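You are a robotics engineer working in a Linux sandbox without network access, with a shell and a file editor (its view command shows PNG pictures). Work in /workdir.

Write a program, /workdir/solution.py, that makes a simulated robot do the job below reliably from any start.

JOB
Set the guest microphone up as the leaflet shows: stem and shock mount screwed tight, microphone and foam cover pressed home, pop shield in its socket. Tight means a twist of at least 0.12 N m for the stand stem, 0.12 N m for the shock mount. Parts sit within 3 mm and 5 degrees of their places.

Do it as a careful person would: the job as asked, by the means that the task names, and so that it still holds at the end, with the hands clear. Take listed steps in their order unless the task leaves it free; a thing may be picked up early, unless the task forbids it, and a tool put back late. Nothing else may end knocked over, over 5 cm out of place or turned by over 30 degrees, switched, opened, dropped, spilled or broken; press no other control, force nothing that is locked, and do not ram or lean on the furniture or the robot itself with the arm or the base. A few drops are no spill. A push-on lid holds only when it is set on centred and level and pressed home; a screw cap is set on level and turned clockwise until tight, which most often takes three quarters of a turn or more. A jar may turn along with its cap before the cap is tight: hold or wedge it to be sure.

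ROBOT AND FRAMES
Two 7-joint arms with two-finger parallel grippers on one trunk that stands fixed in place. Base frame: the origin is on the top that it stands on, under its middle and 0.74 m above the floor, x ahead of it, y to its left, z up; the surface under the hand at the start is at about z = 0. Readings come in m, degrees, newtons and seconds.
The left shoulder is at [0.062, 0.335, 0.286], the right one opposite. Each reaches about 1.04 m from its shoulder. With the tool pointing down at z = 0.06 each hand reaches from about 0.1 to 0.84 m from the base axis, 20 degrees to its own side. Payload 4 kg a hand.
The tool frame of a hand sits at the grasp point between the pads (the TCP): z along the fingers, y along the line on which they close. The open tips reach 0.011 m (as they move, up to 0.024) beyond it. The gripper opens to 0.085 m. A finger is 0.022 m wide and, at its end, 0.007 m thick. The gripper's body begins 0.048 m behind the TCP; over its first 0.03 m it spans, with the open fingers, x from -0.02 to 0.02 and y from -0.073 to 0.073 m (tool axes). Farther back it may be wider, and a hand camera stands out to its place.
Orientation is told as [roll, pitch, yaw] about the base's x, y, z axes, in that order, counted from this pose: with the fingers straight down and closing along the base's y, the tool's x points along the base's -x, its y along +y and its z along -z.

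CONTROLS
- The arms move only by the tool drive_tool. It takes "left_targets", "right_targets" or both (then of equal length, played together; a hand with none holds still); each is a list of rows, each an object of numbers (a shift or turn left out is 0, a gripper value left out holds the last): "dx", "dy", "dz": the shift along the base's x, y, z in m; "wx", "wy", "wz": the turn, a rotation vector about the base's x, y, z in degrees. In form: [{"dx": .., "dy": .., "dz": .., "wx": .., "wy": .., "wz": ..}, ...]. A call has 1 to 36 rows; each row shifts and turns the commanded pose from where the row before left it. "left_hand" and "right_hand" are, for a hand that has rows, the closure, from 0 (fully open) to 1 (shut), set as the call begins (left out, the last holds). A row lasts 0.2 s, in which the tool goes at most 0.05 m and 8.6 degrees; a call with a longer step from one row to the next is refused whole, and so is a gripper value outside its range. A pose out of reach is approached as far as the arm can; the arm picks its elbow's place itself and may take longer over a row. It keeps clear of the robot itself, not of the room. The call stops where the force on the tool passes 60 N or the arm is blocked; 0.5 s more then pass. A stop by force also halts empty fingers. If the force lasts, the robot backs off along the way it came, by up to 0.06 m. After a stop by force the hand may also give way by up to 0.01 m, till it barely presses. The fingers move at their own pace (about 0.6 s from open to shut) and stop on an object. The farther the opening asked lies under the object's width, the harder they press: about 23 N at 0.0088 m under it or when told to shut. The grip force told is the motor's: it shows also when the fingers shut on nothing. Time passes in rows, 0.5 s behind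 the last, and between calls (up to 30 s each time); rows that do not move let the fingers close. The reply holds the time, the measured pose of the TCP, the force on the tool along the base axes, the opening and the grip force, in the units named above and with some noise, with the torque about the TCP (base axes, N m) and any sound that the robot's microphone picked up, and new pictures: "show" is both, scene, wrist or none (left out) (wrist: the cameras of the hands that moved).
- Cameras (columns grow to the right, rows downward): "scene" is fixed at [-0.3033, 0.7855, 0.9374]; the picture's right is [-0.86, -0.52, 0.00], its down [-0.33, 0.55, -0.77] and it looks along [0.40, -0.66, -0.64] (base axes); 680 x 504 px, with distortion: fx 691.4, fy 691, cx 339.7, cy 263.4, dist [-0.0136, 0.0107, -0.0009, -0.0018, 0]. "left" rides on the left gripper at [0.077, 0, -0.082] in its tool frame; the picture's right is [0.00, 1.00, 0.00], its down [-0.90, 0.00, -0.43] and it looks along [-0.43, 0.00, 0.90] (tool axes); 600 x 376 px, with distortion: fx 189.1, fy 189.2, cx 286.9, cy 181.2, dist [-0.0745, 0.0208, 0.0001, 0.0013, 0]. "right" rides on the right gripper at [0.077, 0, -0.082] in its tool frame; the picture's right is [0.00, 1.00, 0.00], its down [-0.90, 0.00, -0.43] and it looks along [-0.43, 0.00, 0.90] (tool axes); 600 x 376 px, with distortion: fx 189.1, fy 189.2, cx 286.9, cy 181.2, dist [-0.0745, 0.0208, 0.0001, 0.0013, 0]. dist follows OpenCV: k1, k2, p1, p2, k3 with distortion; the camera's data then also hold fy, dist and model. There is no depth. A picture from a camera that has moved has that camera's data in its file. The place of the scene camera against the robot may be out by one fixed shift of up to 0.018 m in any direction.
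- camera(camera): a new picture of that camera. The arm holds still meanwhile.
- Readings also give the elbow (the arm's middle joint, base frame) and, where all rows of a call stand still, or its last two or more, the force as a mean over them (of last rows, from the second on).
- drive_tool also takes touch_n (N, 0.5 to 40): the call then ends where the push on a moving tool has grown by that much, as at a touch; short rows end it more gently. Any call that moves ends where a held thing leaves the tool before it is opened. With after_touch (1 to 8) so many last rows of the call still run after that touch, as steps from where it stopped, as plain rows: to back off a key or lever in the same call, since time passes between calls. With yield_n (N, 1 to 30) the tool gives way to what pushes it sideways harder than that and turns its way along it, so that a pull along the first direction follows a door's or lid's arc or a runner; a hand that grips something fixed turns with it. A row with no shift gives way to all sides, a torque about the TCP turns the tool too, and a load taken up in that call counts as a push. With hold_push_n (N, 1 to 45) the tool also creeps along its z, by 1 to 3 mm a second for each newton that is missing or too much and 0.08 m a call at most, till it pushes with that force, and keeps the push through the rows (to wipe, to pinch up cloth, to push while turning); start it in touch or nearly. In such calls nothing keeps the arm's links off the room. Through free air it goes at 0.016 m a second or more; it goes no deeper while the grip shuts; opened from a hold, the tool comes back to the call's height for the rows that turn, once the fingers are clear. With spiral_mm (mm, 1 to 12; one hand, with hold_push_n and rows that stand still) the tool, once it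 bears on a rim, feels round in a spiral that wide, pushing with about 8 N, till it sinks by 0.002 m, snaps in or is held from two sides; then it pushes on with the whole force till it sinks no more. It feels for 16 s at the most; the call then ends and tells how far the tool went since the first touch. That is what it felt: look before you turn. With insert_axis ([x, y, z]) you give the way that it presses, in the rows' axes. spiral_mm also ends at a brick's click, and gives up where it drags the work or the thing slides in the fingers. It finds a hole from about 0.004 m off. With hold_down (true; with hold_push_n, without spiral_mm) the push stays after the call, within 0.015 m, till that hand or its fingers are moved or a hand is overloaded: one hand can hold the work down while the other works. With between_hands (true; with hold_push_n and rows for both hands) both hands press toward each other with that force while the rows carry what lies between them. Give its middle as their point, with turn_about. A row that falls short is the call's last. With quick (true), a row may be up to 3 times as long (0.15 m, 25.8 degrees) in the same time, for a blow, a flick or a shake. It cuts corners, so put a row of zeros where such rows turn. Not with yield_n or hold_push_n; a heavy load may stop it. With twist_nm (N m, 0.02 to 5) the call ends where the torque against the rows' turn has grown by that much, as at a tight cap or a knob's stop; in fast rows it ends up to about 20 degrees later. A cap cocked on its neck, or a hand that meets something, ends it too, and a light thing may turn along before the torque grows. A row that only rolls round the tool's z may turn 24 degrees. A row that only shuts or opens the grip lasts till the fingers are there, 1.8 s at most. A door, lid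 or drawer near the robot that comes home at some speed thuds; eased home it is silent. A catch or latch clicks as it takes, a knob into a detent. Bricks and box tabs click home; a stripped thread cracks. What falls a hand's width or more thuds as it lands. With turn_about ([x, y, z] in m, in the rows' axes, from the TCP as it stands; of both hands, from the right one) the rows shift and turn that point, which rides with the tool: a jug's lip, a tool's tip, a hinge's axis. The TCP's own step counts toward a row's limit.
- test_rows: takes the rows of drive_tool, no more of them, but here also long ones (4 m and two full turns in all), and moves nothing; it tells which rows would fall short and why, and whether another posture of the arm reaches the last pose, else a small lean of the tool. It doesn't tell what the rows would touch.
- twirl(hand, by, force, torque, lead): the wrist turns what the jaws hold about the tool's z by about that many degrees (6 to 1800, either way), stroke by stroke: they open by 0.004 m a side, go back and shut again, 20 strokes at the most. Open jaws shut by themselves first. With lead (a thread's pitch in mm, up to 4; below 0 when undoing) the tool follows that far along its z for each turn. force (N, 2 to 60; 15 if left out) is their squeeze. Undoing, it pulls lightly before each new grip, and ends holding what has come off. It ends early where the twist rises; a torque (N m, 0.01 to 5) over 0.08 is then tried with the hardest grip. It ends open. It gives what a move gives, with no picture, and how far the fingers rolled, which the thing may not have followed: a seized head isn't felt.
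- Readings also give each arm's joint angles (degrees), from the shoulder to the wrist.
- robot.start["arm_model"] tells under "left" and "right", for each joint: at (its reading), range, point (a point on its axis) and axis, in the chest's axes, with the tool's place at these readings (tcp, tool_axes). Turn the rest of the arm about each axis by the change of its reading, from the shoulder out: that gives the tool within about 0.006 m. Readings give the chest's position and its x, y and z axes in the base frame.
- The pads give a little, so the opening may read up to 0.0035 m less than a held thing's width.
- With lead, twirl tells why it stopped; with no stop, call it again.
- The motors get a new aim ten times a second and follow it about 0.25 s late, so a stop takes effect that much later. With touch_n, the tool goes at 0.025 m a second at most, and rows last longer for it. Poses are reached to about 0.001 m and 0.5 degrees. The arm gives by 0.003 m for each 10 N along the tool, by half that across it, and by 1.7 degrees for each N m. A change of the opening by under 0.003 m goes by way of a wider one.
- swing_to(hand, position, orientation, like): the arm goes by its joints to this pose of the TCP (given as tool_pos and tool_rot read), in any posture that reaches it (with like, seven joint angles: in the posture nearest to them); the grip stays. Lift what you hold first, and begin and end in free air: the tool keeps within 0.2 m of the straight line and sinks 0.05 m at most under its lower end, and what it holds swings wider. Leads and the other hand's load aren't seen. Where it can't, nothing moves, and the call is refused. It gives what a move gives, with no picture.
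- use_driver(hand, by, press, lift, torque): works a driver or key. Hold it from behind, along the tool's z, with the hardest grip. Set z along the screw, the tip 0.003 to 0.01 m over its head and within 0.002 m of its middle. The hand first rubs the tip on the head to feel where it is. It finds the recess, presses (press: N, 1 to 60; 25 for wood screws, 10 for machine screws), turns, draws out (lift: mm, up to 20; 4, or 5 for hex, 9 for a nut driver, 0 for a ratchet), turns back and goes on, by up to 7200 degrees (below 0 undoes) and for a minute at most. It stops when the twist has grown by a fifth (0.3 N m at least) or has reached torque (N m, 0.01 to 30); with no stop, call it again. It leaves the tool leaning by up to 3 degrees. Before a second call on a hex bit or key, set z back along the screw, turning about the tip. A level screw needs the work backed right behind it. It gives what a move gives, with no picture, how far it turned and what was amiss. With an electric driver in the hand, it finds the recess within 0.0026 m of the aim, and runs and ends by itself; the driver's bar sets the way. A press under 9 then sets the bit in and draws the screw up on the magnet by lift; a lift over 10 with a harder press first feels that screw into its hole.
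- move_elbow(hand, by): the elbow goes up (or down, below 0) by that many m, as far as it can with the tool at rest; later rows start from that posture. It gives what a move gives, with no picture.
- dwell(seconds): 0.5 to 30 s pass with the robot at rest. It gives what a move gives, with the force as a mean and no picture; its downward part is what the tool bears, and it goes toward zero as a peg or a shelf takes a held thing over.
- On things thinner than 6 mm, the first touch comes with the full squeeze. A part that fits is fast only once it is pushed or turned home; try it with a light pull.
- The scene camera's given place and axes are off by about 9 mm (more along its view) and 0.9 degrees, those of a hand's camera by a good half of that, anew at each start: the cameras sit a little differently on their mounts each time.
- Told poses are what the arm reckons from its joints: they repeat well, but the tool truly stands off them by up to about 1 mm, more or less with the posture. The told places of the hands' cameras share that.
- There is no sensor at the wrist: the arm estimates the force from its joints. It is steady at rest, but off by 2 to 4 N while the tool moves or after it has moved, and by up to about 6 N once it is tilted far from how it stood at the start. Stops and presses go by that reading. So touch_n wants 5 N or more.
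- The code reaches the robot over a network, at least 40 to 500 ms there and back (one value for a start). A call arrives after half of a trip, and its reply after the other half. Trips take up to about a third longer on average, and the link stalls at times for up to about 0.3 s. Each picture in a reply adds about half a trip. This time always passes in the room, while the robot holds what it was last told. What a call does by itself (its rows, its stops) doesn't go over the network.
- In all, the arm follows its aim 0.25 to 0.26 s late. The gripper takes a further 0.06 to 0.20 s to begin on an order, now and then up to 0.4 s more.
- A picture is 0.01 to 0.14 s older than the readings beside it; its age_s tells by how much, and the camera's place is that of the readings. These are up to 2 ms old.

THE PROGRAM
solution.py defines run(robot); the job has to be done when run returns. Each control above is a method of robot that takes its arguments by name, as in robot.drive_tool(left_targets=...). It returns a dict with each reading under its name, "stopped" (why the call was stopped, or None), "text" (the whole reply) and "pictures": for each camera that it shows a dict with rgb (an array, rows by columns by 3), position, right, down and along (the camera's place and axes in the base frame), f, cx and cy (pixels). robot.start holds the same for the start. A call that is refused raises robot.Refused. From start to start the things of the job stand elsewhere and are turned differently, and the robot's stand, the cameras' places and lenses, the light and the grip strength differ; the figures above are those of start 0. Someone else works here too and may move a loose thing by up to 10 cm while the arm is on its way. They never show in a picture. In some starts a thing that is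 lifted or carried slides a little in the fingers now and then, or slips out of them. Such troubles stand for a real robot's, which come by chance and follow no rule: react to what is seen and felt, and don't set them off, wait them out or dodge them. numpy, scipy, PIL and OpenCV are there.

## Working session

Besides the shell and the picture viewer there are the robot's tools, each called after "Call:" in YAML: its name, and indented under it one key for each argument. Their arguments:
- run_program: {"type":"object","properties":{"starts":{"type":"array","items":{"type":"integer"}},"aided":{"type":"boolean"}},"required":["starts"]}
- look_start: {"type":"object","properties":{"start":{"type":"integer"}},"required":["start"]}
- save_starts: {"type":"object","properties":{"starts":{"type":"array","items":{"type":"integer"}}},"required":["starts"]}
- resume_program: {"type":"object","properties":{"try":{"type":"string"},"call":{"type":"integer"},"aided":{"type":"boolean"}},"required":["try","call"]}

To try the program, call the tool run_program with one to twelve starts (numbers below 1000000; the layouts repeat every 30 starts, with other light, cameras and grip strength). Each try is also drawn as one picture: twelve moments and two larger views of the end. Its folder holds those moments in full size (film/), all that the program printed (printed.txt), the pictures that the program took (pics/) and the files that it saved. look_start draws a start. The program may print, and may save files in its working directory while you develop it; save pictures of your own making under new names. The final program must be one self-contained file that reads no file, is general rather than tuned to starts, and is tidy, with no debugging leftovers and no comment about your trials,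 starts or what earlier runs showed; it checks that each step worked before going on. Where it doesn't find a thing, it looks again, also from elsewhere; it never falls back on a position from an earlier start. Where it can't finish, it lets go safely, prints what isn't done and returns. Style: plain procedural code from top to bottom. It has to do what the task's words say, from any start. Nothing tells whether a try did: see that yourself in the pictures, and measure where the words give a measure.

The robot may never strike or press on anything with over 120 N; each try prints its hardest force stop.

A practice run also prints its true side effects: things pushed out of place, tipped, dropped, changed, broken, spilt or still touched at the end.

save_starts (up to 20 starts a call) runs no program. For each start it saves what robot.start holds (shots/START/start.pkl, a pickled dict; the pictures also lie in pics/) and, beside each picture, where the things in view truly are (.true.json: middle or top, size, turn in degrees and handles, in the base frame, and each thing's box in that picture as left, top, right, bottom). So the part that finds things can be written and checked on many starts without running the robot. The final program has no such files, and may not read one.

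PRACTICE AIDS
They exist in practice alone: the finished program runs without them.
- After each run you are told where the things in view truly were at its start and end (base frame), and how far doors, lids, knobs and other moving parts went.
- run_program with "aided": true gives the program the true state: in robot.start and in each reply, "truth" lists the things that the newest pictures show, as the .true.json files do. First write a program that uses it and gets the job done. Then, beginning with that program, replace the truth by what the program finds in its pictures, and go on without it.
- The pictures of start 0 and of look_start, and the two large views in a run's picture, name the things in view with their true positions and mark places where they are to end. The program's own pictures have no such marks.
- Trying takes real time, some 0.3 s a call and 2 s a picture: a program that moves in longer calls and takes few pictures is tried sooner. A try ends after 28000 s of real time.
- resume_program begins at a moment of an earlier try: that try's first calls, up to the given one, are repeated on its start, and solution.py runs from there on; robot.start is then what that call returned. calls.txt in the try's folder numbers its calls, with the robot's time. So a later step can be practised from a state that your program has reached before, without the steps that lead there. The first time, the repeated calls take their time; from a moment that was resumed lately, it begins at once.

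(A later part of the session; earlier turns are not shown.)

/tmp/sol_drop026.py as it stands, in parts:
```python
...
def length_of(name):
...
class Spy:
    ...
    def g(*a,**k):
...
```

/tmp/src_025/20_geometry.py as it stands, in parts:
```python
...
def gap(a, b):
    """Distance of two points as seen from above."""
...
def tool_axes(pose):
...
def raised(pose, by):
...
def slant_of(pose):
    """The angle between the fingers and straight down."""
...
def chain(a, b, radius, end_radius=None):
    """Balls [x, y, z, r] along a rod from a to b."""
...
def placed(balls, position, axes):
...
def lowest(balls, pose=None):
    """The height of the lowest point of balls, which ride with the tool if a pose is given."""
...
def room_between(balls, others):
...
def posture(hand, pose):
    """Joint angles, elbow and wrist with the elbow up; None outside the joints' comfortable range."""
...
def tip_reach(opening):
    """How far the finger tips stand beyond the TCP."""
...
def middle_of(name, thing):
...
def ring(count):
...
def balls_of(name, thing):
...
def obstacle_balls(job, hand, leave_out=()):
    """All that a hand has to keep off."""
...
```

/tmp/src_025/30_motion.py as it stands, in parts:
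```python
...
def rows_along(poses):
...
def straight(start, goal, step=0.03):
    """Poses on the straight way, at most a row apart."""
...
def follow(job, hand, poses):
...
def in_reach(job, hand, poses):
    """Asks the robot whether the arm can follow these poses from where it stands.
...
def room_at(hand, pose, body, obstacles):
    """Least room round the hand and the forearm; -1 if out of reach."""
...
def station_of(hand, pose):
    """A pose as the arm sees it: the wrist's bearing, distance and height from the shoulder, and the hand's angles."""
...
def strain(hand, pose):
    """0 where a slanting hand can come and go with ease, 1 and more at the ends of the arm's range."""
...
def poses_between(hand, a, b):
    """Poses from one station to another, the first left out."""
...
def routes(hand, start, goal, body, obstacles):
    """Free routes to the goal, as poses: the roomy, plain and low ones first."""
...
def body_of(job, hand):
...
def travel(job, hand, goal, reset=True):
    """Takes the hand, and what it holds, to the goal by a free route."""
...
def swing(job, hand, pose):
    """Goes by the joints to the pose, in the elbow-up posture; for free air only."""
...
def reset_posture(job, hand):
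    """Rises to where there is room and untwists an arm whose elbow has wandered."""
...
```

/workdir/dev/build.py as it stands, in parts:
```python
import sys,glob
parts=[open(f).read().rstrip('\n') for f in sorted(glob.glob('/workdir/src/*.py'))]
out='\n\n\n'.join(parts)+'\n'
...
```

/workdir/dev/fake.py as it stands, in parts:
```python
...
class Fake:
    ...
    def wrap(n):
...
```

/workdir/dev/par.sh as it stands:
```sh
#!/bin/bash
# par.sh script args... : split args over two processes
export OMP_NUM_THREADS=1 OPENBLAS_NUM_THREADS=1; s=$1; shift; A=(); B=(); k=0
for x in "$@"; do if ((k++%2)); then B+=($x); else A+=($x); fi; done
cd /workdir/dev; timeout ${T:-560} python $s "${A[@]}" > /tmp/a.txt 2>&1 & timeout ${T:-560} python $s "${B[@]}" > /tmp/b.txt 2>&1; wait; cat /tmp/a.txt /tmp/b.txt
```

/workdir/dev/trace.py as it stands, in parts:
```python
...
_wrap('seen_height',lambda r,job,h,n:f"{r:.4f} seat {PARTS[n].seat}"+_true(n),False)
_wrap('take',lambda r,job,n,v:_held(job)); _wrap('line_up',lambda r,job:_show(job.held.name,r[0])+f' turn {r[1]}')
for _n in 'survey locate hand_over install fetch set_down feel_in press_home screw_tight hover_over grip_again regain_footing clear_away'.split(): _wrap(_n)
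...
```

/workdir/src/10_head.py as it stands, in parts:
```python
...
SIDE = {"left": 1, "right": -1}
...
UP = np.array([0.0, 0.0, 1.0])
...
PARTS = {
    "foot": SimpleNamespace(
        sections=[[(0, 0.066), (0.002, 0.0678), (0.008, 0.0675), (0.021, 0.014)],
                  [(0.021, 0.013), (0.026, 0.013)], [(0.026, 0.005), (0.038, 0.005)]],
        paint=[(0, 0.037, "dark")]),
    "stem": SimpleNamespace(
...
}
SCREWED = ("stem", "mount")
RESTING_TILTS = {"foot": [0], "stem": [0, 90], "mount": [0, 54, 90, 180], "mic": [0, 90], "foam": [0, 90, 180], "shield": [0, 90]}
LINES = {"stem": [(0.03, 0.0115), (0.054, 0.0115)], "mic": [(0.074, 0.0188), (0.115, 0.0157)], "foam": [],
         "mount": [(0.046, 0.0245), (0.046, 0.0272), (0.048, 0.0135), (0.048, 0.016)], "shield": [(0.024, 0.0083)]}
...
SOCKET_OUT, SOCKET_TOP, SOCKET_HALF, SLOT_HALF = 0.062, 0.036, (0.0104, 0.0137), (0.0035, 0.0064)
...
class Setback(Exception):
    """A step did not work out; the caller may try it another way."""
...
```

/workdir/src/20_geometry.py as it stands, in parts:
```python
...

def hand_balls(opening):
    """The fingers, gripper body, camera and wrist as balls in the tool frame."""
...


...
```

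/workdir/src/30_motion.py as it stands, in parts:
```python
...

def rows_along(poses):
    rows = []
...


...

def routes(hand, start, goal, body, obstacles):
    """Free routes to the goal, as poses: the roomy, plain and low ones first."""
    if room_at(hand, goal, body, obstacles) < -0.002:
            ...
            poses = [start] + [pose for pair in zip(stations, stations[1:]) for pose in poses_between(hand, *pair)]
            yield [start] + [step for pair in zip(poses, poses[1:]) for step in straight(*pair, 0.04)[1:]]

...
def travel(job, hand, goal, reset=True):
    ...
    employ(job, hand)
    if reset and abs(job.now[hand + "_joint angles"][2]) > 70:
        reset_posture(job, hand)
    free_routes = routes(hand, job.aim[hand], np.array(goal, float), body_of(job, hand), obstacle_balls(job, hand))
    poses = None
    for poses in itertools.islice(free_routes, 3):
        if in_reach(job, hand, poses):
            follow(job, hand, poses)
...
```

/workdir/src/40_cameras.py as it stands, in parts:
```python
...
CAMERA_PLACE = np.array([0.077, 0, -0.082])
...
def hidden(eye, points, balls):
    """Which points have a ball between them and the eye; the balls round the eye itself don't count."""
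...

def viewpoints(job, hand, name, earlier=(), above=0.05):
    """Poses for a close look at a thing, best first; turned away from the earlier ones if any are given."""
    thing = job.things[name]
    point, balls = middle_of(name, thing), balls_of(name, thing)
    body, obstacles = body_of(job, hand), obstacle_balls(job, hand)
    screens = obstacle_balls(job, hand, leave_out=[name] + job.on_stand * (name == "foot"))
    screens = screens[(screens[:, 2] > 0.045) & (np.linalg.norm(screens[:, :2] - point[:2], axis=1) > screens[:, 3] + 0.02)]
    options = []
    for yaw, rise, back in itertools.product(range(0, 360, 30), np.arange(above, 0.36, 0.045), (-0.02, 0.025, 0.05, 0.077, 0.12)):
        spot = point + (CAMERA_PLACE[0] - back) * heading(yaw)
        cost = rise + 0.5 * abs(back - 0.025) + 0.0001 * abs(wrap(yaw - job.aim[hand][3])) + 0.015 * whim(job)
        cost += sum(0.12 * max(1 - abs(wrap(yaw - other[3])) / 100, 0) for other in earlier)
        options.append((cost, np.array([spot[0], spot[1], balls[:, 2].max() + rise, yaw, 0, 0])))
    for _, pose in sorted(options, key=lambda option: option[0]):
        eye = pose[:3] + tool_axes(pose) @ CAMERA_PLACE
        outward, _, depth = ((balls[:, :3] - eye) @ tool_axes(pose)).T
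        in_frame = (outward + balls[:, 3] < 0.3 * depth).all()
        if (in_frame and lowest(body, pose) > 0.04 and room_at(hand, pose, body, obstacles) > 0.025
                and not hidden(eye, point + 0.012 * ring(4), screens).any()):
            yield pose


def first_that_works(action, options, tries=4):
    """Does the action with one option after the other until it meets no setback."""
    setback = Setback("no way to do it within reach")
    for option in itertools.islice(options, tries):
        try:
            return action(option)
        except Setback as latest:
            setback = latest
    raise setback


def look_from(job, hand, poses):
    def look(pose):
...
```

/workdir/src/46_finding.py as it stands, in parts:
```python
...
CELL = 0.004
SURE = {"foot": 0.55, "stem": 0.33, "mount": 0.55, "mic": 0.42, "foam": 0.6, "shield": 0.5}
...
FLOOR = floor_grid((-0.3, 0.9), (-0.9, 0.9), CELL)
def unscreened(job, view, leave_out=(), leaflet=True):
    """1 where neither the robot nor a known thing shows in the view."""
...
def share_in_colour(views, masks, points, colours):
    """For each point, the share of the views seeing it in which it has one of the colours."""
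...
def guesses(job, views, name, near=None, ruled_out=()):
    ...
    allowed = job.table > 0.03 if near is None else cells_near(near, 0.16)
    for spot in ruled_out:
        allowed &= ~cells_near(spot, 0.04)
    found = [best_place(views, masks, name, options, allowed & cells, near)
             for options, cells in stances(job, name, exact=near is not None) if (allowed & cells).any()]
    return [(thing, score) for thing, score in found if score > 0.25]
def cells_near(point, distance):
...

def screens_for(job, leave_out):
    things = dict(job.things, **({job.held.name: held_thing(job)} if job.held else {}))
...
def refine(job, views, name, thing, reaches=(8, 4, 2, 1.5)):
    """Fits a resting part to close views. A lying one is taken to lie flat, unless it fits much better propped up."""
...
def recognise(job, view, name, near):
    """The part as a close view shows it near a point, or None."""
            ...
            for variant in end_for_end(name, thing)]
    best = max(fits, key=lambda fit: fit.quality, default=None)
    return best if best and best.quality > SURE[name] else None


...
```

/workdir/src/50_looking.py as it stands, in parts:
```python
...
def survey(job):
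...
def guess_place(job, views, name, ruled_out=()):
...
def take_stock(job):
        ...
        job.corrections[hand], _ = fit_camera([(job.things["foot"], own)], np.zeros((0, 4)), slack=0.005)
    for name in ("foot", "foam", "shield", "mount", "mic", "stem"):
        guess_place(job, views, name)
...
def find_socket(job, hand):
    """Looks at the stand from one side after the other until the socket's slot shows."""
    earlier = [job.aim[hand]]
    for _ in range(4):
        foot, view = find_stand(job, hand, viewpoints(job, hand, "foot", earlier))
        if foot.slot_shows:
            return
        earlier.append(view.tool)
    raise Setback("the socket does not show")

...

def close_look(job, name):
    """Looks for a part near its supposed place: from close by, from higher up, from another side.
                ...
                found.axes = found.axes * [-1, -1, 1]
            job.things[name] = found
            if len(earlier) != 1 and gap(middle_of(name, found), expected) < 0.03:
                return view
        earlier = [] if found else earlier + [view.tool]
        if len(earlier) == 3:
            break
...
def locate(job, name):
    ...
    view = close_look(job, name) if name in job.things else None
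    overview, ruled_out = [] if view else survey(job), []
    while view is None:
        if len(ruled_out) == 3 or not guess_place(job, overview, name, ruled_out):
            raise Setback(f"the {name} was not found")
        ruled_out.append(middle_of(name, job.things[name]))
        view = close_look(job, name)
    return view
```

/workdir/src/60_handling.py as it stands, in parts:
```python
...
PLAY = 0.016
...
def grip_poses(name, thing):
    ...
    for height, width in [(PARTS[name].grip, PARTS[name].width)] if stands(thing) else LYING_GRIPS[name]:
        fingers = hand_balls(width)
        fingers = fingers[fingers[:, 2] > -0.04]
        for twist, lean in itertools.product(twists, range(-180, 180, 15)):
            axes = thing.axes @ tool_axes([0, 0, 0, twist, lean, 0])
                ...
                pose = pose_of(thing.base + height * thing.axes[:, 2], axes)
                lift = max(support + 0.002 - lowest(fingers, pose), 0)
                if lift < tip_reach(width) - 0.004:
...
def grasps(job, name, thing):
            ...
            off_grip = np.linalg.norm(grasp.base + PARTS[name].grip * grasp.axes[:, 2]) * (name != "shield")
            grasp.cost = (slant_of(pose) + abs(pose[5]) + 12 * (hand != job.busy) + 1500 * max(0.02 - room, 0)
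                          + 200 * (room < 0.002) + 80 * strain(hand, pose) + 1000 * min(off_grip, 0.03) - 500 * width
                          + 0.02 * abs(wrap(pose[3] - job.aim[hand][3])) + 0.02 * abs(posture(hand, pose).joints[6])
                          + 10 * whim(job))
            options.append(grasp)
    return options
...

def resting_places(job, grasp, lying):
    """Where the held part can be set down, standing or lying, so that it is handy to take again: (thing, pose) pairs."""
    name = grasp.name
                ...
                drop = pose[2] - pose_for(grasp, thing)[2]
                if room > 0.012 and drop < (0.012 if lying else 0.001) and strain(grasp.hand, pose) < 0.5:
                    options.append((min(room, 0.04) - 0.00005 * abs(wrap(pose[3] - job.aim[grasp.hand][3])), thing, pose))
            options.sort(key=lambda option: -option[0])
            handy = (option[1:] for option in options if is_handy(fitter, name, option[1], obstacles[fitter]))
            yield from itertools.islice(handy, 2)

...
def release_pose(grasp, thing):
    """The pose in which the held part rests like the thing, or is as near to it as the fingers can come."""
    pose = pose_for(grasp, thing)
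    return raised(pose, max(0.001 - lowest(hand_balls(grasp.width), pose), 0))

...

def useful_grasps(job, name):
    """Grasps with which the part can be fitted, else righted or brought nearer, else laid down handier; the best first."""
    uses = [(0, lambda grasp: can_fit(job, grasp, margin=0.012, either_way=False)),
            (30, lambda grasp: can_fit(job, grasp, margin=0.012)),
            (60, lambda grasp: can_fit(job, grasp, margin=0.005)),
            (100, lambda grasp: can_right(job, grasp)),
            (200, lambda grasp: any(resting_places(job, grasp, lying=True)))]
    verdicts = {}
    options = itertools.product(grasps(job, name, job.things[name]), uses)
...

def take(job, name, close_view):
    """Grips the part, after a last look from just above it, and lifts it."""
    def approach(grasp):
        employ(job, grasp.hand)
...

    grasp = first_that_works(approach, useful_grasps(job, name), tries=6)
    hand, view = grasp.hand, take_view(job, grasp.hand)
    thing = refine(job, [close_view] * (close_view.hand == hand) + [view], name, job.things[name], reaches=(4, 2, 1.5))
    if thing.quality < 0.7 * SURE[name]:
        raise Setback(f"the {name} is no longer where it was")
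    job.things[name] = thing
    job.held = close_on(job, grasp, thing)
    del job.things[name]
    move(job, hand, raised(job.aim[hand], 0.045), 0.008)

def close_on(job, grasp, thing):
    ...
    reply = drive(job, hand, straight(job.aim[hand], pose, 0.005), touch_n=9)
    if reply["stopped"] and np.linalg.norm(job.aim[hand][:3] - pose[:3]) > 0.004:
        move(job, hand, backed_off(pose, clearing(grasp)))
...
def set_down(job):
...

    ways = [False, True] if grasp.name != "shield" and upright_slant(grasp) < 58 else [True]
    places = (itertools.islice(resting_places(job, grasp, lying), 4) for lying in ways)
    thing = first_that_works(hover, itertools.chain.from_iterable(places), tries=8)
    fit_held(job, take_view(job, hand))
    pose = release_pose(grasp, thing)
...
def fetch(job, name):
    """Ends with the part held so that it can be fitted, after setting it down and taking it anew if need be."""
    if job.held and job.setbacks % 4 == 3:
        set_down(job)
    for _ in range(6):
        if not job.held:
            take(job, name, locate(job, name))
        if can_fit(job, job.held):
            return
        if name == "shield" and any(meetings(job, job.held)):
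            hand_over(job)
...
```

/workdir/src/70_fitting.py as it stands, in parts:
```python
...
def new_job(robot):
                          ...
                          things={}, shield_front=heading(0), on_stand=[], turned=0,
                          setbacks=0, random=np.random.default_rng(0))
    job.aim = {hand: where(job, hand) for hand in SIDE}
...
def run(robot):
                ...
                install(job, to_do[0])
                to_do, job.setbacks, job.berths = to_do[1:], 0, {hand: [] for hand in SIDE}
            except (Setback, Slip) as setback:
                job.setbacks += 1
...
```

View /workdir/pics/a.png

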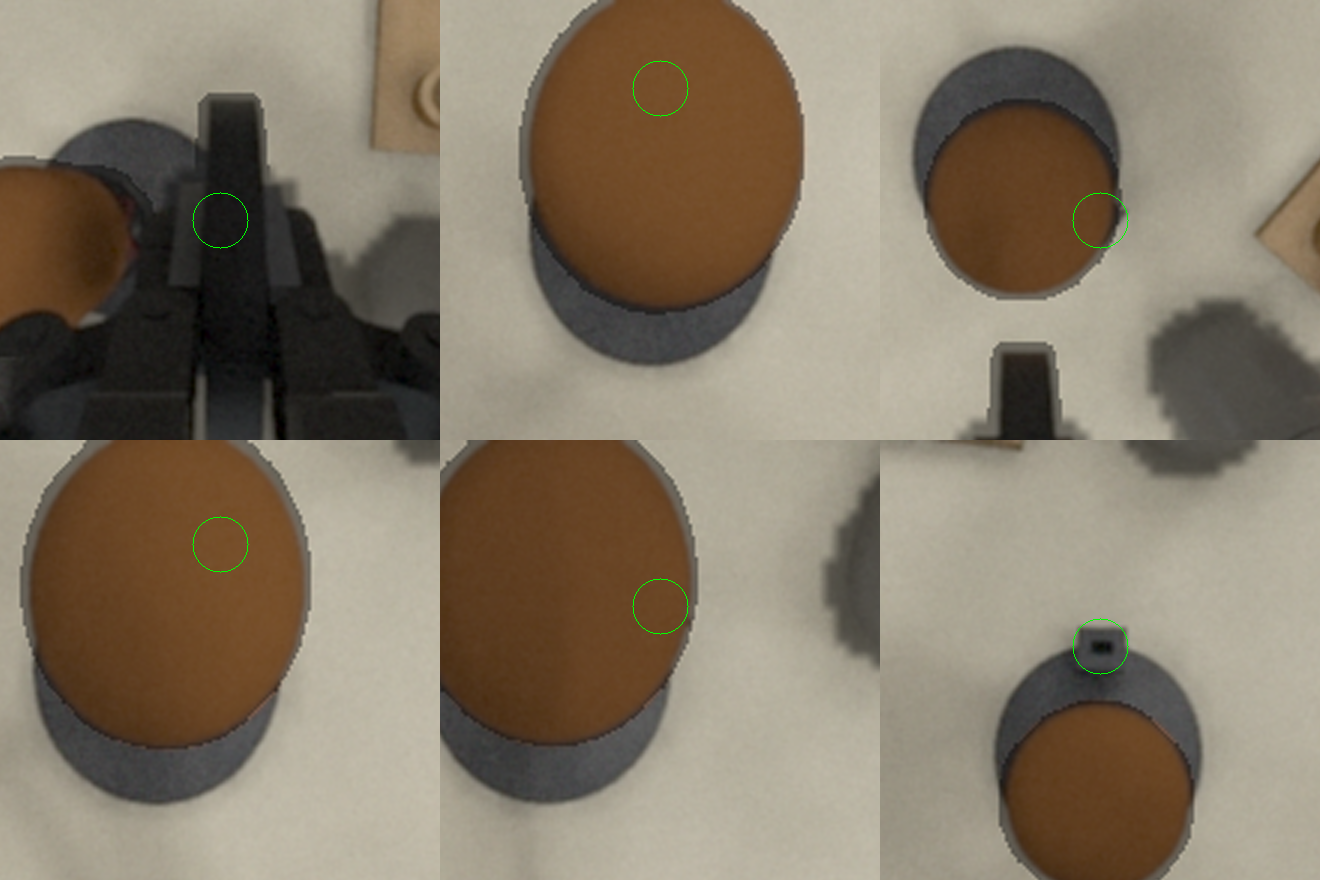

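```bash
cd /workdir; cp -r src /tmp/src_026; python - <<'E'
import re
def sub(f,a,b,n=1):
    p='/workdir/src/'+f; s=open(p).read(); assert s.count(a)==n,(f,a,s.count(a)); open(p,'w').write(s.replace(a,b))

sub('10_head.py','SCREWED = ("stem", "mount")\n','SCREWED = ("stem", "mount")\nPLAINEST_FIRST = ("foam", "shield", "mount", "mic", "stem")\n')

# geometry: finger corners
sub('20_geometry.py','''def hand_balls(opening):''','''def finger_corners(*openings):
    """The outer corners of the finger tips at these openings, as balls without size in the tool frame."""
    return np.array([(x, side * (opening / 2 + 0.007), tip_reach(opening), 0)
                     for opening in openings for x in (-0.011, 0.011) for side in (-1, 1)])


def hand_balls(opening):''')

# motion
sub('30_motion.py','''def routes(hand, start, goal, body, obstacles):
    """Free routes to the goal, as poses: the roomy, plain and low ones first."""''','''def routes(hand, start, goal, body, obstacles, step):
    """Free routes to the goal, as poses a step apart: the roomy, plain and low ones first."""''')
sub('30_motion.py','''            yield [start] + [step for pair in zip(poses, poses[1:]) for step in straight(*pair, 0.04)[1:]]''',
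'''            yield [start] + [pose for pair in zip(poses, poses[1:]) for pose in straight(*pair, step)[1:]]''')
sub('30_motion.py','''    if reset and abs(job.now[hand + "_joint angles"][2]) > 70:
        reset_posture(job, hand)
    free_routes = routes(hand, job.aim[hand], np.array(goal, float), body_of(job, hand), obstacle_balls(job, hand))
''','''    if reset and abs(job.now[hand + "_joint angles"][2]) > 70:
        with contextlib.suppress(Setback):
            reset_posture(job, hand)
    free_routes = routes(hand, job.aim[hand], np.array(goal, float), body_of(job, hand), obstacle_balls(job, hand),
                         step=0.02 if job.held else 0.04)
''')
sub('30_motion.py','''    body, obstacles = body_of(job, hand), obstacle_balls(job, hand)
    here = station_of(hand, job.aim[hand])
    here[2] = max(here[2], 0.36 + 0.4 * max(body[:, 2].max() - 0.03, 0))
    home = np.array([here[0], 0.25, here[2], here[3], 0, 0])
    for pose in poses_between(hand, here, home):
        if room_at(hand, pose, body, obstacles) > 0.055:
            travel(job, hand, pose, reset=False)
            swing(job, hand, pose)
            return
    raise Setback(f"the {hand} hand cannot rise")
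''','''    body, obstacles = body_of(job, hand), obstacle_balls(job, hand)
    if not in_reach(job, hand, [job.aim[hand], raised(job.aim[hand], 0.03)]):
        ease_outward(job, hand, body, obstacles)
    here = station_of(hand, job.aim[hand])
    here[2] = max(here[2], 0.36 + 0.4 * max(body[:, 2].max() - 0.03, 0))
    drawn_in, ahead = (np.array([pan, 0.25, here[2], here[3], 0, 0]) for pan in (here[0], 0))

    def untwist(pose):
        travel(job, hand, pose, reset=False)
        swing(job, hand, pose)

    poses = poses_between(hand, here, drawn_in) + poses_between(hand, drawn_in, ahead)
    first_that_works(untwist, [pose for pose in poses if room_at(hand, pose, body, obstacles) > 0.055][::5], tries=3)


def ease_outward(job, hand, body, obstacles):
    """Frees an arm whose elbow has strayed to the mast, by taking the hand up and away from there."""
    for x, y in ((0.04, 0.06), (0, 0.06), (0.06, 0)):
        poses = straight(job.aim[hand], job.aim[hand] + [x, y * SIDE[hand], 0.05, 0, 0, 0], 0.01)
        if min(room_at(hand, pose, body, obstacles) for pose in poses[2:]) > 0 and in_reach(job, hand, poses):
            follow(job, hand, poses)
            return
''')
ftw='''def first_that_works(action, options, tries=4):
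    """Does the action with one option after the other until it meets no setback."""
    setback = Setback("no way to do it within reach")
    for option in itertools.islice(options, tries):
        try:
            return action(option)
        except Setback as latest:
            setback = latest
    raise setback


'''
sub('40_cameras.py',ftw,'')
sub('30_motion.py','def rows_along(poses):',ftw+'def rows_along(poses):')

# viewpoints
sub('40_cameras.py','''def viewpoints(job, hand, name, earlier=(), above=0.05):
    """Poses for a close look at a thing, best first; turned away from the earlier ones if any are given."""''',
'''def in_sight(pose, points, body, screens=np.zeros((0, 4))):
    """Whether the camera of a hand at a pose sees the points past the hand's body and the screens."""
    axes = tool_axes(pose)
    return not hidden(pose[:3] + axes @ CAMERA_PLACE, points, np.vstack([screens, placed(body, pose[:3], axes)])).any()


def viewpoints(job, hand, name, earlier=(), above=0.05):
    """Poses for a close look at a thing, best first; turned away from the earlier ones if any are given."""''')
sub('40_cameras.py','''        if (in_frame and lowest(body, pose) > 0.04 and room_at(hand, pose, body, obstacles) > 0.025
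                and not hidden(eye, point + 0.012 * ring(4), screens).any()):
''','''        if (in_frame and lowest(body, pose) > 0.04 and room_at(hand, pose, body, obstacles) > 0.025
                and not hidden(eye, point + 0.012 * ring(4), screens).any()
                and (name == "foot" or in_sight(pose, balls[:, :3], body + [0, 0, 0, 0.008]))):
''')

# finding
sub('46_finding.py','''    for spot in ruled_out:
        allowed &= ~cells_near(spot, 0.04)
''','''    for spot in ruled_out:
        allowed &= ~cells_near(spot, 0.04)
    allowed &= ~cells_taken(job, name)
''')
sub('46_finding.py','''def screens_for(job, leave_out):''','''def cells_taken(job, name):
    """The cells where the part would be inside one of the other parts; it can rest on the stand's foot."""
    taken = np.zeros(FLOOR.shape[:2], np.uint8)
    for x, y, z, radius in screens_for(job, [name, "foot", "shield"]):
        if z < 0.05:
            column, row = np.round((np.array([x, y]) - FLOOR[0, 0, :2]) / CELL).astype(int)
            cv2.circle(taken, (int(column), int(row)), round(radius / CELL) + 1, 1, -1)
    return taken > 0


def screens_for(job, leave_out):''')
sub('46_finding.py','''    best = max(fits, key=lambda fit: fit.quality, default=None)
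    return best if best and best.quality > SURE[name] else None
''','''    others = screens_for(job, [name])
    fits = [fit for fit in fits if not len(others) or room_between(balls_of(name, fit), others) > -0.012]
    best = max(fits, key=lambda fit: fit.quality, default=None)
    return best if best and best.quality > SURE[name] else None


def has_left(job, view, name):
    """Whether the view shows bare table or board where a part is supposed to be."""
    points, mask = balls_of(name, job.things[name])[:, :3], unscreened(job, view, [name])
    return share_in_colour([view], [mask], points, ["table", "wood"]).mean() > 0.25
''')

# looking
sub('50_looking.py','''    for name in ("foot", "foam", "shield", "mount", "mic", "stem"):''','''    for name in ("foot", *PLAINEST_FIRST):''')
sub('50_looking.py','''    """Looks at the stand from one side after the other until the socket's slot shows."""
    earlier = [job.aim[hand]]
    for _ in range(4):
        foot, view = find_stand(job, hand, viewpoints(job, hand, "foot", earlier))
        if foot.slot_shows:
            return
        earlier.append(view.tool)
''','''    """Looks at the stand until the socket's slot shows: from where it should, then from one side after the other."""
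    earlier = []
    for attempt in range(6):
        socket = raised([*seat_of(job, "shield").base, 0, 0, 0], SOCKET_TOP - PARTS["shield"].seat)[:3] + 0.014 * ring(6)
        screens = np.vstack([balls_of(name, job.things[name]) for name in job.on_stand])
        poses = (pose for pose in viewpoints(job, hand, "foot", earlier)
                 if attempt > 1 or in_sight(pose, socket, body_of(job, hand), screens))
        with contextlib.suppress(Setback):
            foot, view = find_stand(job, hand, poses)
            if foot.slot_shows:
                return
            earlier.append(view.tool)
''')
sub('50_looking.py','''raised([*seat_of(job, "shield").base, 0, 0, 0], SOCKET_TOP - PARTS["shield"].seat)[:3] + 0.014 * ring(6)''','''seat_of(job, "shield").base * [1, 1, 0] + SOCKET_TOP * UP + 0.014 * ring(6)''')
sub('50_looking.py','''def close_look(job, name):''','''def neighbours_of(job, name, within):
    """The other small parts that lie loose within a distance of this one, the nearest first."""
    rooms = {other: room_between(balls_of(name, job.things[name]), balls_of(other, thing))
             for other, thing in job.things.items() if other not in (name, "foot", "shield", *job.on_stand)}
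    return sorted((other for other in rooms if rooms[other] < within), key=rooms.get)


def note_neighbours(job, view, name):
    """Corrects the places of the things round a part, where a close view of it shows that they have been moved."""
    if gap(job.things["foot"].base, job.things[name].base) < 0.25 and has_left(job, view, "foot"):
        stand_in(job, view)
    for other in neighbours_of(job, name, 0.2):
        if refine(job, [view], other, job.things[other], reaches=(4, 2, 1.5)).quality < SURE[other]:
            found = recognise(job, view, other, middle_of(other, job.things[other]))
            if found and found.quality > SURE[other] + 0.15:
                job.things[other] = found


def close_look(job, name):''')
sub('50_looking.py','''            job.things[name] = found
            if len(earlier) != 1 and gap(middle_of(name, found), expected) < 0.03:
                return view
''','''            job.things[name] = found
        note_neighbours(job, view, name)
        if found and len(earlier) != 1 and gap(middle_of(name, found), expected) < 0.03:
            return view
''')
sub('50_looking.py','''    overview, ruled_out = [] if view else survey(job), []
    while view is None:
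        if len(ruled_out) == 3 or not guess_place(job, overview, name, ruled_out):
            raise Setback(f"the {name} was not found")
        ruled_out.append(middle_of(name, job.things[name]))
        view = close_look(job, name)
    return view
''','''    if view:
        return view
    overview, ruled_out = survey(job), []
    job.things.pop(name, None)
    for other in PLAINEST_FIRST:
        if other not in (name, "shield", *job.on_stand):
            guess_place(job, overview, other)
    while view is None:
        if len(ruled_out) == 3 or not guess_place(job, overview, name, ruled_out):
            raise Setback(f"the {name} was not found")
        ruled_out.append(middle_of(name, job.things[name]))
        view = close_look(job, name)
    return view
''')

# handling
sub('60_handling.py','''        fingers = hand_balls(width)
        fingers = fingers[fingers[:, 2] > -0.04]
''','''        fingers = finger_corners(width, width + PLAY)
''')
sub('60_handling.py','lift = max(support + 0.002 - lowest(fingers, pose), 0)','lift = max(support + 0.001 - lowest(fingers, pose), 0)')
sub('60_handling.py','''            grasp.cost = (slant_of(pose) + abs(pose[5]) + 12 * (hand != job.busy) + 1500 * max(0.02 - room, 0)
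                          + 200 * (room < 0.002) + 80 * strain(hand, pose) + 1000 * min(off_grip, 0.03) - 500 * width
                          + 0.02 * abs(wrap(pose[3] - job.aim[hand][3])) + 0.02 * abs(posture(hand, pose).joints[6])
                          + 10 * whim(job))
''','''            failures = sum(np.abs(tool_axes(pose) - tool_axes(failed)).max() < 0.3 for failed in job.failed_grips)
            grasp.cost = (max(slant_of(pose), 4 * slant_of(pose) - 140) + 4 * abs(pose[5]) + 12 * (hand != job.busy)
                          + 1500 * max(0.02 - room, 0) + 200 * (room < 0.002) + 80 * strain(hand, pose)
                          + 1000 * min(off_grip, 0.03) - 500 * width + 60 * failures + 10 * whim(job)
                          + 0.02 * abs(wrap(pose[3] - job.aim[hand][3])) + 0.02 * abs(posture(hand, pose).joints[6]))
''')
sub('60_handling.py','''def resting_places(job, grasp, lying):
    """Where the held part can be set down, standing or lying, so that it is handy to take again: (thing, pose) pairs."""''',
'''def resting_places(job, grasp, lying, choosy=True):
    """Where the held part can be set down, standing or lying: (thing, pose) pairs.

    The choosy ask for a place where the hand lets it down all the way, and it is handy to take again.
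    """''')
sub('60_handling.py','''                if room > 0.012 and drop < (0.012 if lying else 0.001) and strain(grasp.hand, pose) < 0.5:
''','''                easy = drop < (0.012 if lying else 0.001) and strain(grasp.hand, pose) < 0.5
                if room > 0.012 and (easy or not choosy):
''')
sub('60_handling.py','''            handy = (option[1:] for option in options if is_handy(fitter, name, option[1], obstacles[fitter]))
''','''            handy = ((thing, pose) for _, thing, pose in options
                     if not choosy or is_handy(fitter, name, thing, obstacles[fitter]))
''')
sub('60_handling.py','max(0.001 - lowest(hand_balls(grasp.width), pose), 0))','max(-lowest(np.vstack([hand_balls(grasp.width), corners]), pose), 0))')
sub('60_handling.py','''    pose = pose_for(grasp, thing)
    return raised(pose, max(-lowest(''','''    pose, corners = pose_for(grasp, thing), finger_corners(grasp.width, grasp.width + PLAY)
    return raised(pose, max(-lowest(''')
sub('60_handling.py','''def useful_grasps(job, name):
    """Grasps with which the part can be fitted, else righted or brought nearer, else laid down handier; the best first."""
    uses = [(0, lambda grasp: can_fit(job, grasp, margin=0.012, either_way=False)),
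            (30, lambda grasp: can_fit(job, grasp, margin=0.012)),
            (60, lambda grasp: can_fit(job, grasp, margin=0.005)),
            (100, lambda grasp: can_right(job, grasp)),
            (200, lambda grasp: any(resting_places(job, grasp, lying=True)))]
''','''def fit_for_use(job, grasp, margin=0.0, either_way=True):
    """Whether a part is to be fitted as it is held. A round one held at a slant is only as a last resort."""
    square = grasp.name == "shield" or upright_slant(grasp) < 20
    last_resort = job.setbacks > 5 or not square and not any(can_fit(job, top_grasp(hand, grasp.name)) for hand in SIDE)
    return (square or last_resort) and can_fit(job, grasp, margin, either_way)


def useful_grasps(job, name, to_fit):
    """Grasps with which the part can be fitted, else righted or brought nearer, else laid down handier; the best first."""
    uses = [(0, lambda grasp: fit_for_use(job, grasp, margin=0.012, either_way=False)),
            (30, lambda grasp: fit_for_use(job, grasp, margin=0.012)),
            (60, lambda grasp: fit_for_use(job, grasp, margin=0.005))] if to_fit else []
    uses += [(100, lambda grasp: can_right(job, grasp)), (200, lambda grasp: any(resting_places(job, grasp, lying=True)))]
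''')
sub('60_handling.py','''def take(job, name, close_view):
    """Grips the part, after a last look from just above it, and lifts it."""
''','''def take(job, name, to_fit=True):
    """Finds the part, grips it after a last look from just above it, and lifts it."""
''')
sub('60_handling.py','''    grasp = first_that_works(approach, useful_grasps(job, name), tries=6)
''','''    close_view = locate(job, name)
    grasp = first_that_works(approach, useful_grasps(job, name, to_fit), tries=6)
''')
sub('60_handling.py','''    if thing.quality < 0.7 * SURE[name]:
        raise Setback(f"the {name} is no longer where it was")
    job.things[name] = thing
    job.held = close_on(job, grasp, thing)
    del job.things[name]
''','''    if thing.quality > 0.7 * SURE[name]:
        job.things[name] = thing
    elif job.setbacks < 2 or has_left(job, view, name):
        raise Setback(f"the {name} is no longer where it was")
    job.failed_grips.append(job.aim[hand])
    job.held = close_on(job, grasp, job.things[name])
    del job.things[name], job.failed_grips[-1]
''')
sub('60_handling.py','np.linalg.norm(job.aim[hand][:3] - pose[:3]) > 0.004:','np.linalg.norm(job.aim[hand][:3] - pose[:3]) > 0.006:')
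sub('60_handling.py','''    ways = [False, True] if grasp.name != "shield" and upright_slant(grasp) < 58 else [True]
    places = (itertools.islice(resting_places(job, grasp, lying), 4) for lying in ways)
    thing = first_that_works(hover, itertools.chain.from_iterable(places), tries=8)
''','''    ways = [False, True] if grasp.name != "shield" and upright_slant(grasp) < 58 else [True]
    places = (itertools.islice(resting_places(job, grasp, lying, choosy), 4) for choosy in (True, False) for lying in ways)
    thing = first_that_works(hover, itertools.chain.from_iterable(places), tries=16)
''')
sub('60_handling.py','''    if job.held and job.setbacks % 4 == 3:
        set_down(job)
    for _ in range(6):
        if not job.held:
            take(job, name, locate(job, name))
        if can_fit(job, job.held):
            return
''','''    if job.held and (job.held.name != name or job.setbacks % 4 == 3):
        set_down(job)
    elif job.setbacks % 3 == 2 and name in job.things:
        for other in neighbours_of(job, name, 0.03)[:1]:
            take(job, other, to_fit=False)
            set_down(job)
    for _ in range(6):
        if not job.held:
            take(job, name)
        if fit_for_use(job, job.held):
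            return
''')
sub('60_handling.py','''    """Ends with the part held so that it can be fitted, after setting it down and taking it anew if need be."""''',
'''    """Ends with the part held so that it can be fitted, after setting it down and taking it anew if need be.

    After some setbacks, a part in the hand is taken anew, and a neighbour that is in the way is set aside.
    """''')
sub('70_fitting.py','''                          setbacks=0, random''','''                          setbacks=0, failed_grips=[], random''')
sub('70_fitting.py','''                to_do, job.setbacks, job.berths = to_do[1:], 0, {hand: [] for hand in SIDE}
''','''                to_do = to_do[1:]
                job.setbacks, job.failed_grips, job.berths = 0, [], {hand: [] for hand in SIDE}
''')
E
sed -i "s/_wrap('take',lambda r,job,n,v:_held(job))/_wrap('take',lambda r,job,*a:_held(job))/" dev/trace.py
python dev/build.py final; python dev/lint.py | grep -v 'unused local'; cat dev/fake.py; cat dev/f3.py
```

```text
2171 lines
unused globals ['run']
long lines 13
# kinematic stand-in for planning tests: perception is replaced by the true state
import pickle,sys,glob,json,time,copy,numpy as np
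sys.path.insert(0,'/workdir/dev'); import data
from types import SimpleNamespace as NS
from scipy.spatial.transform import Rotation
G={}; data.src(G); g=NS(**G)
def stock(s):
    return pickle.load(open('/workdir/dev/stocks.pkl','rb'))[s]
class Fake:
    class Refused(Exception): pass
    def __init__(s,world):
        s.world=world; s.pose={h:np.array([0.28,0.17*k,0.4,0,0,0.]) for h,k in g.SIDE.items()}; s.open={h:0.0852 for h in g.SIDE}; s.held=None; s.t=0; s.drop=None; s.turned={}; s.events=[]; s.minroom=(1,None)
        s.start=s.reply()
    def reply(s,**k):
        r=dict(stopped=None,text='',time=s.t)
        for h,p in s.pose.items():
            a=G['posture'](h,p); s.last=getattr(s,'last',{}); a=a or s.last.get(h); s.last[h]=a
            r[h+'_tool_pos']=p[:3].tolist(); r[h+'_tool_rot']=Rotation.from_matrix(g.tool_axes(p)@g.FINGERS_DOWN).as_euler('xyz',degrees=True).tolist()
            r[h+'_opening']=s.open[h]; r[h+'_elbow']=a.elbow.tolist(); r[h+'_joint angles']=a.joints; r[h+'_contact_force']=[0,0,0]
        r.update(k); return r
    def test_rows(s,**k): return dict(text='')
    def move_elbow(s,**k): return s.reply()
    def swing_to(s,hand,position,orientation,like):
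        s.pose[hand]=g.pose_of(position,Rotation.from_euler('xyz',orientation,degrees=True).as_matrix()@g.FINGERS_DOWN); s.t+=3; return s.reply()
    def twirl(s,hand,by,**k):
        n=s.near(hand); s.t+=9; done=min(by,1440-s.turned.get(n,0)); s.turned[n]=s.turned.get(n,0)+done; s.pose[hand][3]=g.wrap(s.pose[hand][3]-done)
        s.world[n].base[2]=g.PARTS[n].seat+0.006*(1-s.turned[n]/1440)
        return s.reply(stopped='torque asked for' if done<by else None,**{'fingers rolled':done})
    def near(s,h):
        best=None
        for n,t in s.world.items():
            if n=='foot': continue
            loc=(s.pose[h][:3]-t.base)@t.axes
            if np.hypot(*loc[:2])<0.022 and 0.02<loc[2]<g.length_of(n): best=n
        return best
    def drive_tool(s,touch_n=None,show=None,**k):
        heard=''
        for h in g.SIDE:
            if h+'_hand' in k:
                o=0.0852*(1-k[h+'_hand']); n=s.near(h) if not s.held or s.held.hand!=h else s.held.name
                if n:
                    z=((s.pose[h][:3]-s.world[n].base)@s.world[n].axes)[2]; w=g.PARTS[n].width if n!='shield' or z>0.16 else 0.0166 if z<0.07 else 0.006
                    if o<w: o=w; s.held=G['grasp_of'](h,n,s.world[n],s.pose[h],w); s.travelled=0
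                    elif s.held and s.held.hand==h: s.held=None
                s.open[h]=o; s.t+=0.6
            for r in k.get(h+'_targets',[]):
                v=[r.get(x,0) for x in('dx','dy','dz','wx','wy','wz')]; p=s.pose[h]; s.t+=0.2
                assert np.linalg.norm(v[:3])<=0.05 and (np.linalg.norm(v[3:])<=8.6 or (np.linalg.norm(v[3:])<=24 and np.linalg.norm(v[:3])<1e-9)),v
                p=s.pose[h]=g.pose_of(p[:3]+v[:3],Rotation.from_rotvec(v[3:],degrees=True).as_matrix()@g.tool_axes(p))
                if s.held and s.held.hand==h:
                    n=s.held.name; t=s.world[n]=NS(base=p[:3]+g.tool_axes(p)@s.held.base,axes=g.tool_axes(p)@s.held.axes); s.travelled+=np.hypot(*v[:2])
                    if s.drop and s.drop(s,n): s.held=None; s.open[h]=0; return s.reply(stopped='the held thing left the tool')
                    if touch_n and g.stands(t) and g.gap(t.base,s.world['foot'].base)<0.07 and t.base[2]<g.PARTS[n].seat:
                        s.pose[h][2]+=g.PARTS[n].seat-t.base[2]; t.base[2]=g.PARTS[n].seat; return s.reply(stopped='force changed',heard='snap')
        s.t+=0.7; return s.reply()
def simulate(layout,drop=None,verbose=False,done=(),edit=None,skip=()):
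    S=copy.deepcopy(stock(layout)); world=S['world']
    if edit: edit(world,S)
    R=Fake(world); R.drop=drop; R.S=S; J=[]
    def cp(t,q=1.0): return NS(base=t.base.copy(),axes=t.axes.copy(),quality=q,match=[1.0],slot_shows=True)
    def take_stock(job):
        J.append(job); job.table=S['table']; job.wood=S['wood']; job.leaflet=S['leaflet']; job.wall=S['wall']; job.things={n:cp(t) for n,t in world.items()}; G['map_boards'](job)
        for n in done: job.on_stand.append(n); job.things[n]=G['seat_of'](job,n); world[n]=cp(job.things[n])
        if 'after' in S: S['after'](job,world)
        R.job=job
    def take_view(job,hand): R.t+=1; return NS(hand=hand,tool=G['where'](job,hand))
    def recognise(job,view,name,near): return cp(world[name]) if g.gap(g.middle_of(name,world[name]),near)<0.16 else None
    def guess_place(job,views,name,ruled_out=()): job.things[name]=cp(world[name]); return True
    def stand_in(job,view): G['set_stand'](job,cp(world['foot'])); return True
    G.update(take_stock=take_stock,take_view=take_view,recognise=recognise,guess_place=guess_place,stand_in=stand_in,fit_held=lambda job,v,felt=0:None,feel_depth=lambda job,seat,turn:0.0,fit_outline=lambda v,name,thing,*a:cp(world[name]),
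             refine=lambda job,v,name,thing,**k:cp(world[name]),seen_height=lambda job,h,n:world[n].base[2],unfold=lambda job:None)
    if 'orig' not in G:
        G['orig']={n:G[n] for n in 'install take set_down hand_over travel line_up look_at fetch'.split()}
    def wrap(n):
        def f(job,*a,**k):
            if n=='install' and a[0] in list(done)+list(skip): return
            if time.process_time()-t0>60: raise TimeoutError
            if n in('take','set_down','hand_over'): R.events.append(n[0]+(':'+a[0] if n=='take' else ''))
            try:
                r=G['orig'][n](job,*a,**k)
                if n=='take': R.events[-1]+=f"{job.held.hand[0].upper()}{g.slant_of(R.pose[job.held.hand]):.0f}"
                return r
            except (G['Setback'],G['Slip']) as e:
                if not getattr(e,'told',0):
                    R.events.append(f'!{n}:{str(e)[:22]}'); e.told=1
                    if verbose: verbose(n,job,a,e)
                raise
        return f
    for n in G['orig']: G[n]=wrap(n)
    out=[]; G['print']=lambda *a:out.append(a[0]); t0=time.process_time()
    try: G['run'](R)
    except TimeoutError: out.append('TIMEOUT')
    R.out=out; R.cpu=time.process_time()-t0; return R
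def squeeze(ev):
    o=[]
    for e in ev:
        if o and o[-1][0]==e: o[-1][1]+=1
        else: o.append([e,1])
    return ' '.join(e+(f'x{k}' if k>1 else '') for e,k in o)
if __name__=='__main__':
    for s in (map(int,sys.argv[1:]) if sys.argv[1:] else range(30)):
        R=simulate(s); print(s,f't{R.t:.0f} cpu{R.cpu:.0f}',squeeze(R.events)[:330],*R.out,flush=True)
from f4 import *
for name in os.environ.get('P','shield').split():
  order=list(g.PARTS)[1:]; from collections import Counter; C=Counter()
  for L in map(int,sys.argv[1:]):
    for rep in range(int(os.environ.get('N',2))):
        drop,st=dropper(L,rep,name); R=simulate(L,drop=drop,done=order[:order.index(name)],skip=order[order.index(name)+1:])
        ev=squeeze(R.events).replace('t:','').replace(name,''); ev=ev[ev.find('slipped')+7:]
        if R.out or R.cpu>15: print(name,f'{L}/{rep}',st.get('pose'),f'c{R.cpu:.0f}',ev[:110],'FAIL' if R.out else '',flush=True)
        else: C[(R.events.count('s'),R.events.count('h'))]+=1
  print(name,dict(C),flush=True)
```

```bash
cd /workdir; cat > dev/ed.py <<'E'
def sub(f,a,b,n=1):
    p='/workdir/src/'+f; s=open(p).read(); assert s.count(a)==n,(f,a,s.count(a)); open(p,'w').write(s.replace(a,b))
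E
python - <<'E'
import sys; sys.path.insert(0,'/workdir/dev'); from ed import sub
sub('30_motion.py','''def routes(hand, start, goal, body, obstacles, step):
    """Free routes to the goal, as poses a step apart: the roomy, plain and low ones first."""''','''def routes(hand, start, goal, body, obstacles):
    """Free routes to the goal, as poses: the roomy, plain and low ones first."""''')
sub('30_motion.py','straight(*pair, step)[1:]]','straight(*pair, 0.04)[1:]]')
sub('30_motion.py','''obstacle_balls(job, hand),
                         step=0.02 if job.held else 0.04)
''','''obstacle_balls(job, hand))
''')
sub('46_finding.py','''    others = screens_for(job, [name])
    fits = [fit''','''    others = screens_for(job, [name, "foot"])
    fits = [fit''')
E
sed -i 's/unfold=lambda job:None)/unfold=lambda job:None,has_left=lambda *a:False)/' dev/fake.py
python dev/build.py final; cd dev; time ./par.sh fake.py $(seq 0 29) | sort -n | cut -c1-200
```

```text
2170 lines
0 t586 cpu5 t:stemR0 t:mountR0 t:micL15 t:foamL15 t:shieldR0
1 t578 cpu5 t:stemR0 t:mountR0 t:micL15 t:foamR0 t:shieldR0
2 t497 cpu4 t:stemR0 t:mountR0 t:micR0 t:foamR0 t:shieldR0
3 t551 cpu5 t:stemR0 t:mountR0 t:micL15 t:foamL0 t:shieldR0
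4 t593 cpu5 t:stemL0 t:mountR0 t:micR0 t:foamL0 t:shieldR0
5 t591 cpu38 t:stemR45 s t:stemR0 t:mountR15 t:micR15 t:foamR0 t:shieldR0
6 t556 cpu8 t:stemR0 t:mountR15 t:micR45 s t:micR0 t:foamR0 t:shieldR0
7 t543 cpu4 t:stemL15 t:mountL0 t:micL15 t:foamL0 t:shieldR0
8 t567 cpu5 t:stemR0 t:mountR0 t:micL15 t:foamL0 t:shieldR0
9 t772 cpu7 t:stemL15 t:mountL30 s t:mountR0 t:micR0 t:foamR0 t:shieldL30
10 t541 cpu5 t:stemL0 t:mountR0 t:micR0 t:foamR0 t:shieldL0
11 t456 cpu88 t:stemR0 t:mountR0 t:mic !take:the fingers did not ge t:mic !take:the fingers did not ge t:mic TIMEOUT
12 t542 cpu5 t:stemR0 t:mountR15 t:micL0 t:foamL0 t:shieldL0
13 t545 cpu5 t:stemL0 t:mountL0 t:micL15 t:foamR0 t:shieldR0
14 t570 cpu5 t:stemR15 t:mountR0 t:micL0 t:foamL0 t:shieldR0
15 t709 cpu5 t:stemL15 t:mountL15 t:micL15 t:foamR15 t:shieldL0
16 t631 cpu5 t:stemR15 t:mountL0 t:micR0 t:foamL0 t:shieldR0
17 t583 cpu5 t:stemR15 t:mountL0 t:micL0 t:foamL15 t:shieldR0
18 t593 cpu5 t:stemR0 t:mountR0 t:micL15 t:foamL0 t:shieldR0
19 t517 cpu5 t:stemL0 t:mountL0 t:micL0 t:foamL15 t:shieldR0
20 t602 cpu5 t:stemL0 t:mountR15 t:micL15 t:foamL0 t:shieldR0
21 t562 cpu5 t:stemR0 t:mountR0 t:micL15 t:foamR0 t:shieldR0
22 t578 cpu5 t:stemL0 t:mountR0 t:micR0 t:foamR0 t:shieldL15
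23 t622 cpu7 t:stemR0 t:mountL45 s t:mountL0 t:micL0 t:foamR0 t:shieldR0
24 t615 cpu5 t:stemL0 t:mountR0 t:micR0 t:foamL0 t:shieldR0
25 t588 cpu4 t:stemL0 t:mountL0 t:micR0 t:foamL0 t:shieldR0
26 t312 cpu67 t:stemR15 s t:stemR45 s t:stemR0 t:mountR15 s t:mount TIMEOUT
27 t576 cpu4 t:stemL0 t:mountR15 t:micL0 t:foamL15 t:shieldL0
28 t562 cpu5 t:stemR0 t:mountL15 t:micL0 t:foamL0 t:shieldL0
29 t557 cpu4 t:stemR0 t:mountR0 t:micL15 t:foamL0 t:shieldR0
real	3m16.054s
user	5m28.048s
sys	0m2.014s
```

```bash
cd /workdir; python - <<'E'
import sys; sys.path.insert(0,'/workdir/dev'); from ed import sub
sub('60_handling.py','''def fit_for_use(job, grasp, margin=0.0, either_way=True):
    """Whether a part is to be fitted as it is held. A round one held at a slant is only as a last resort."""
    square = grasp.name == "shield" or upright_slant(grasp) < 20
    last_resort = job.setbacks > 5 or not square and not any(can_fit(job, top_grasp(hand, grasp.name)) for hand in SIDE)
    return (square or last_resort) and can_fit(job, grasp, margin, either_way)
''','''def slant_allowed(job, name):
    """The slant up to which a part is fitted as it is held: a round one is held from above, if that can be done."""
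    from_above = name != "shield" and job.setbacks < 6 and any(can_fit(job, top_grasp(hand, name)) for hand in SIDE)
    return 20 if from_above else 55
''')
sub('60_handling.py','''    uses = [(0, lambda grasp: fit_for_use(job, grasp, margin=0.012, either_way=False)),
            (30, lambda grasp: fit_for_use(job, grasp, margin=0.012)),
            (60, lambda grasp: fit_for_use(job, grasp, margin=0.005))] if to_fit else []
    uses += [(100, lambda grasp: can_right(job, grasp)), (200, lambda grasp: any(resting_places(job, grasp, lying=True)))]
''','''    slant = slant_allowed(job, name) if to_fit else 0
    uses = [(0, lambda grasp: upright_slant(grasp) < slant and can_fit(job, grasp, margin=0.012, either_way=False)),
            (30, lambda grasp: upright_slant(grasp) < slant and can_fit(job, grasp, margin=0.012)),
            (60, lambda grasp: upright_slant(grasp) < slant and can_fit(job, grasp, margin=0.005)),
            (100, lambda grasp: can_right(job, grasp)),
            (200, lambda grasp: any(resting_places(job, grasp, lying=True)))]
''')
sub('60_handling.py','if fit_for_use(job, job.held):','if upright_slant(job.held) < slant_allowed(job, name) and can_fit(job, job.held):')
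p='/workdir/dev/fake.py'; s=open(p).read()
s=s.replace("else 0.0166 if z<0.07 else 0.006\n","else 0.0166 if z<0.07 else 0.006\n                    if n=='mic' and z<0.035: w=0.0246\n").replace("0.02<loc[2]<g.length_of(n)","0.003<loc[2]<g.length_of(n)")
s=s.replace("{g.slant_of(R.pose[job.held.hand]):.0f}\"","{g.slant_of(R.pose[job.held.hand]):.0f}/{g.upright_slant(job.held):.0f}\"")
open(p,'w').write(s)
E
cd dev; time ./par.sh fake.py 5 6 11 26 | sort -n | cut -c1-200
```

```text
5 t591 cpu7 t:stemR45/45 s t:stemR0/0 t:mountR15/15 t:micR15/15 t:foamR0/0 t:shieldR0/0
6 t556 cpu7 t:stemR0/0 t:mountR15/15 t:micR45/45 s t:micR0/0 t:foamR0/0 t:shieldR0/0
11 t602 cpu9 t:stemR0/0 t:mountR0/0 t:micL45/45 s t:micL0/0 t:foamL0/0 t:shieldR0/0
26 t718 cpu9 t:stemR15/105 s t:stemR45/45 s t:stemR0/0 t:mountR15/105 s t:mountR45/45 s t:mountR0/0 t:micR0/0 t:foamL15/15 t:shieldR0/0
real	0m16.888s
user	0m32.661s
sys	0m0.429s
```

```bash
cd /workdir/dev; time P="stem mount mic foam shield" N=1 timeout 570 ./par.sh f3.py $(seq 0 29) | cut -c1-220
```

```text
stem 16/0 ([0.27, 0.17], 212) c37  out o R0/90 s R0/90 s R0/90 s R0/90 s R0/90 s R0/90 s !fetch:the  could not be  R0/90 s R0/90 s R0/90 s R0/90 
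stem 22/0 ([0.35, 0.27], 65) c25  out o L0/90 s L0/90 s L0/90 s L0/90 s L0/90 s L0/90 s !fetch:the  could not be  L0/90 s L0/90 s L0/90 s L0/90 
stem {(2, 0): 9, (1, 0): 3, (3, 0): 1}
mount {(1, 0): 4, (2, 0): 11}
mic {(2, 0): 8, (1, 0): 6, (0, 0): 1}
foam {(1, 0): 5, (2, 0): 10}
shield {(0, 1): 14, (1, 1): 1}
stem 11/0 ([0.2, 0.03], 184) c6  out o  !take:no way to do it within  !take:no way to do it within  !take:no way to do it within  !take:no way FAIL
stem {(1, 0): 10, (2, 0): 4}
mount {(1, 0): 8, (2, 0): 7}
mic {(0, 0): 1, (2, 0): 10, (1, 0): 4}
foam {(1, 0): 5, (2, 0): 10}
shield {(0, 1): 15}
real	6m28.153s
user	11m42.381s
sys	0m4.771s
```

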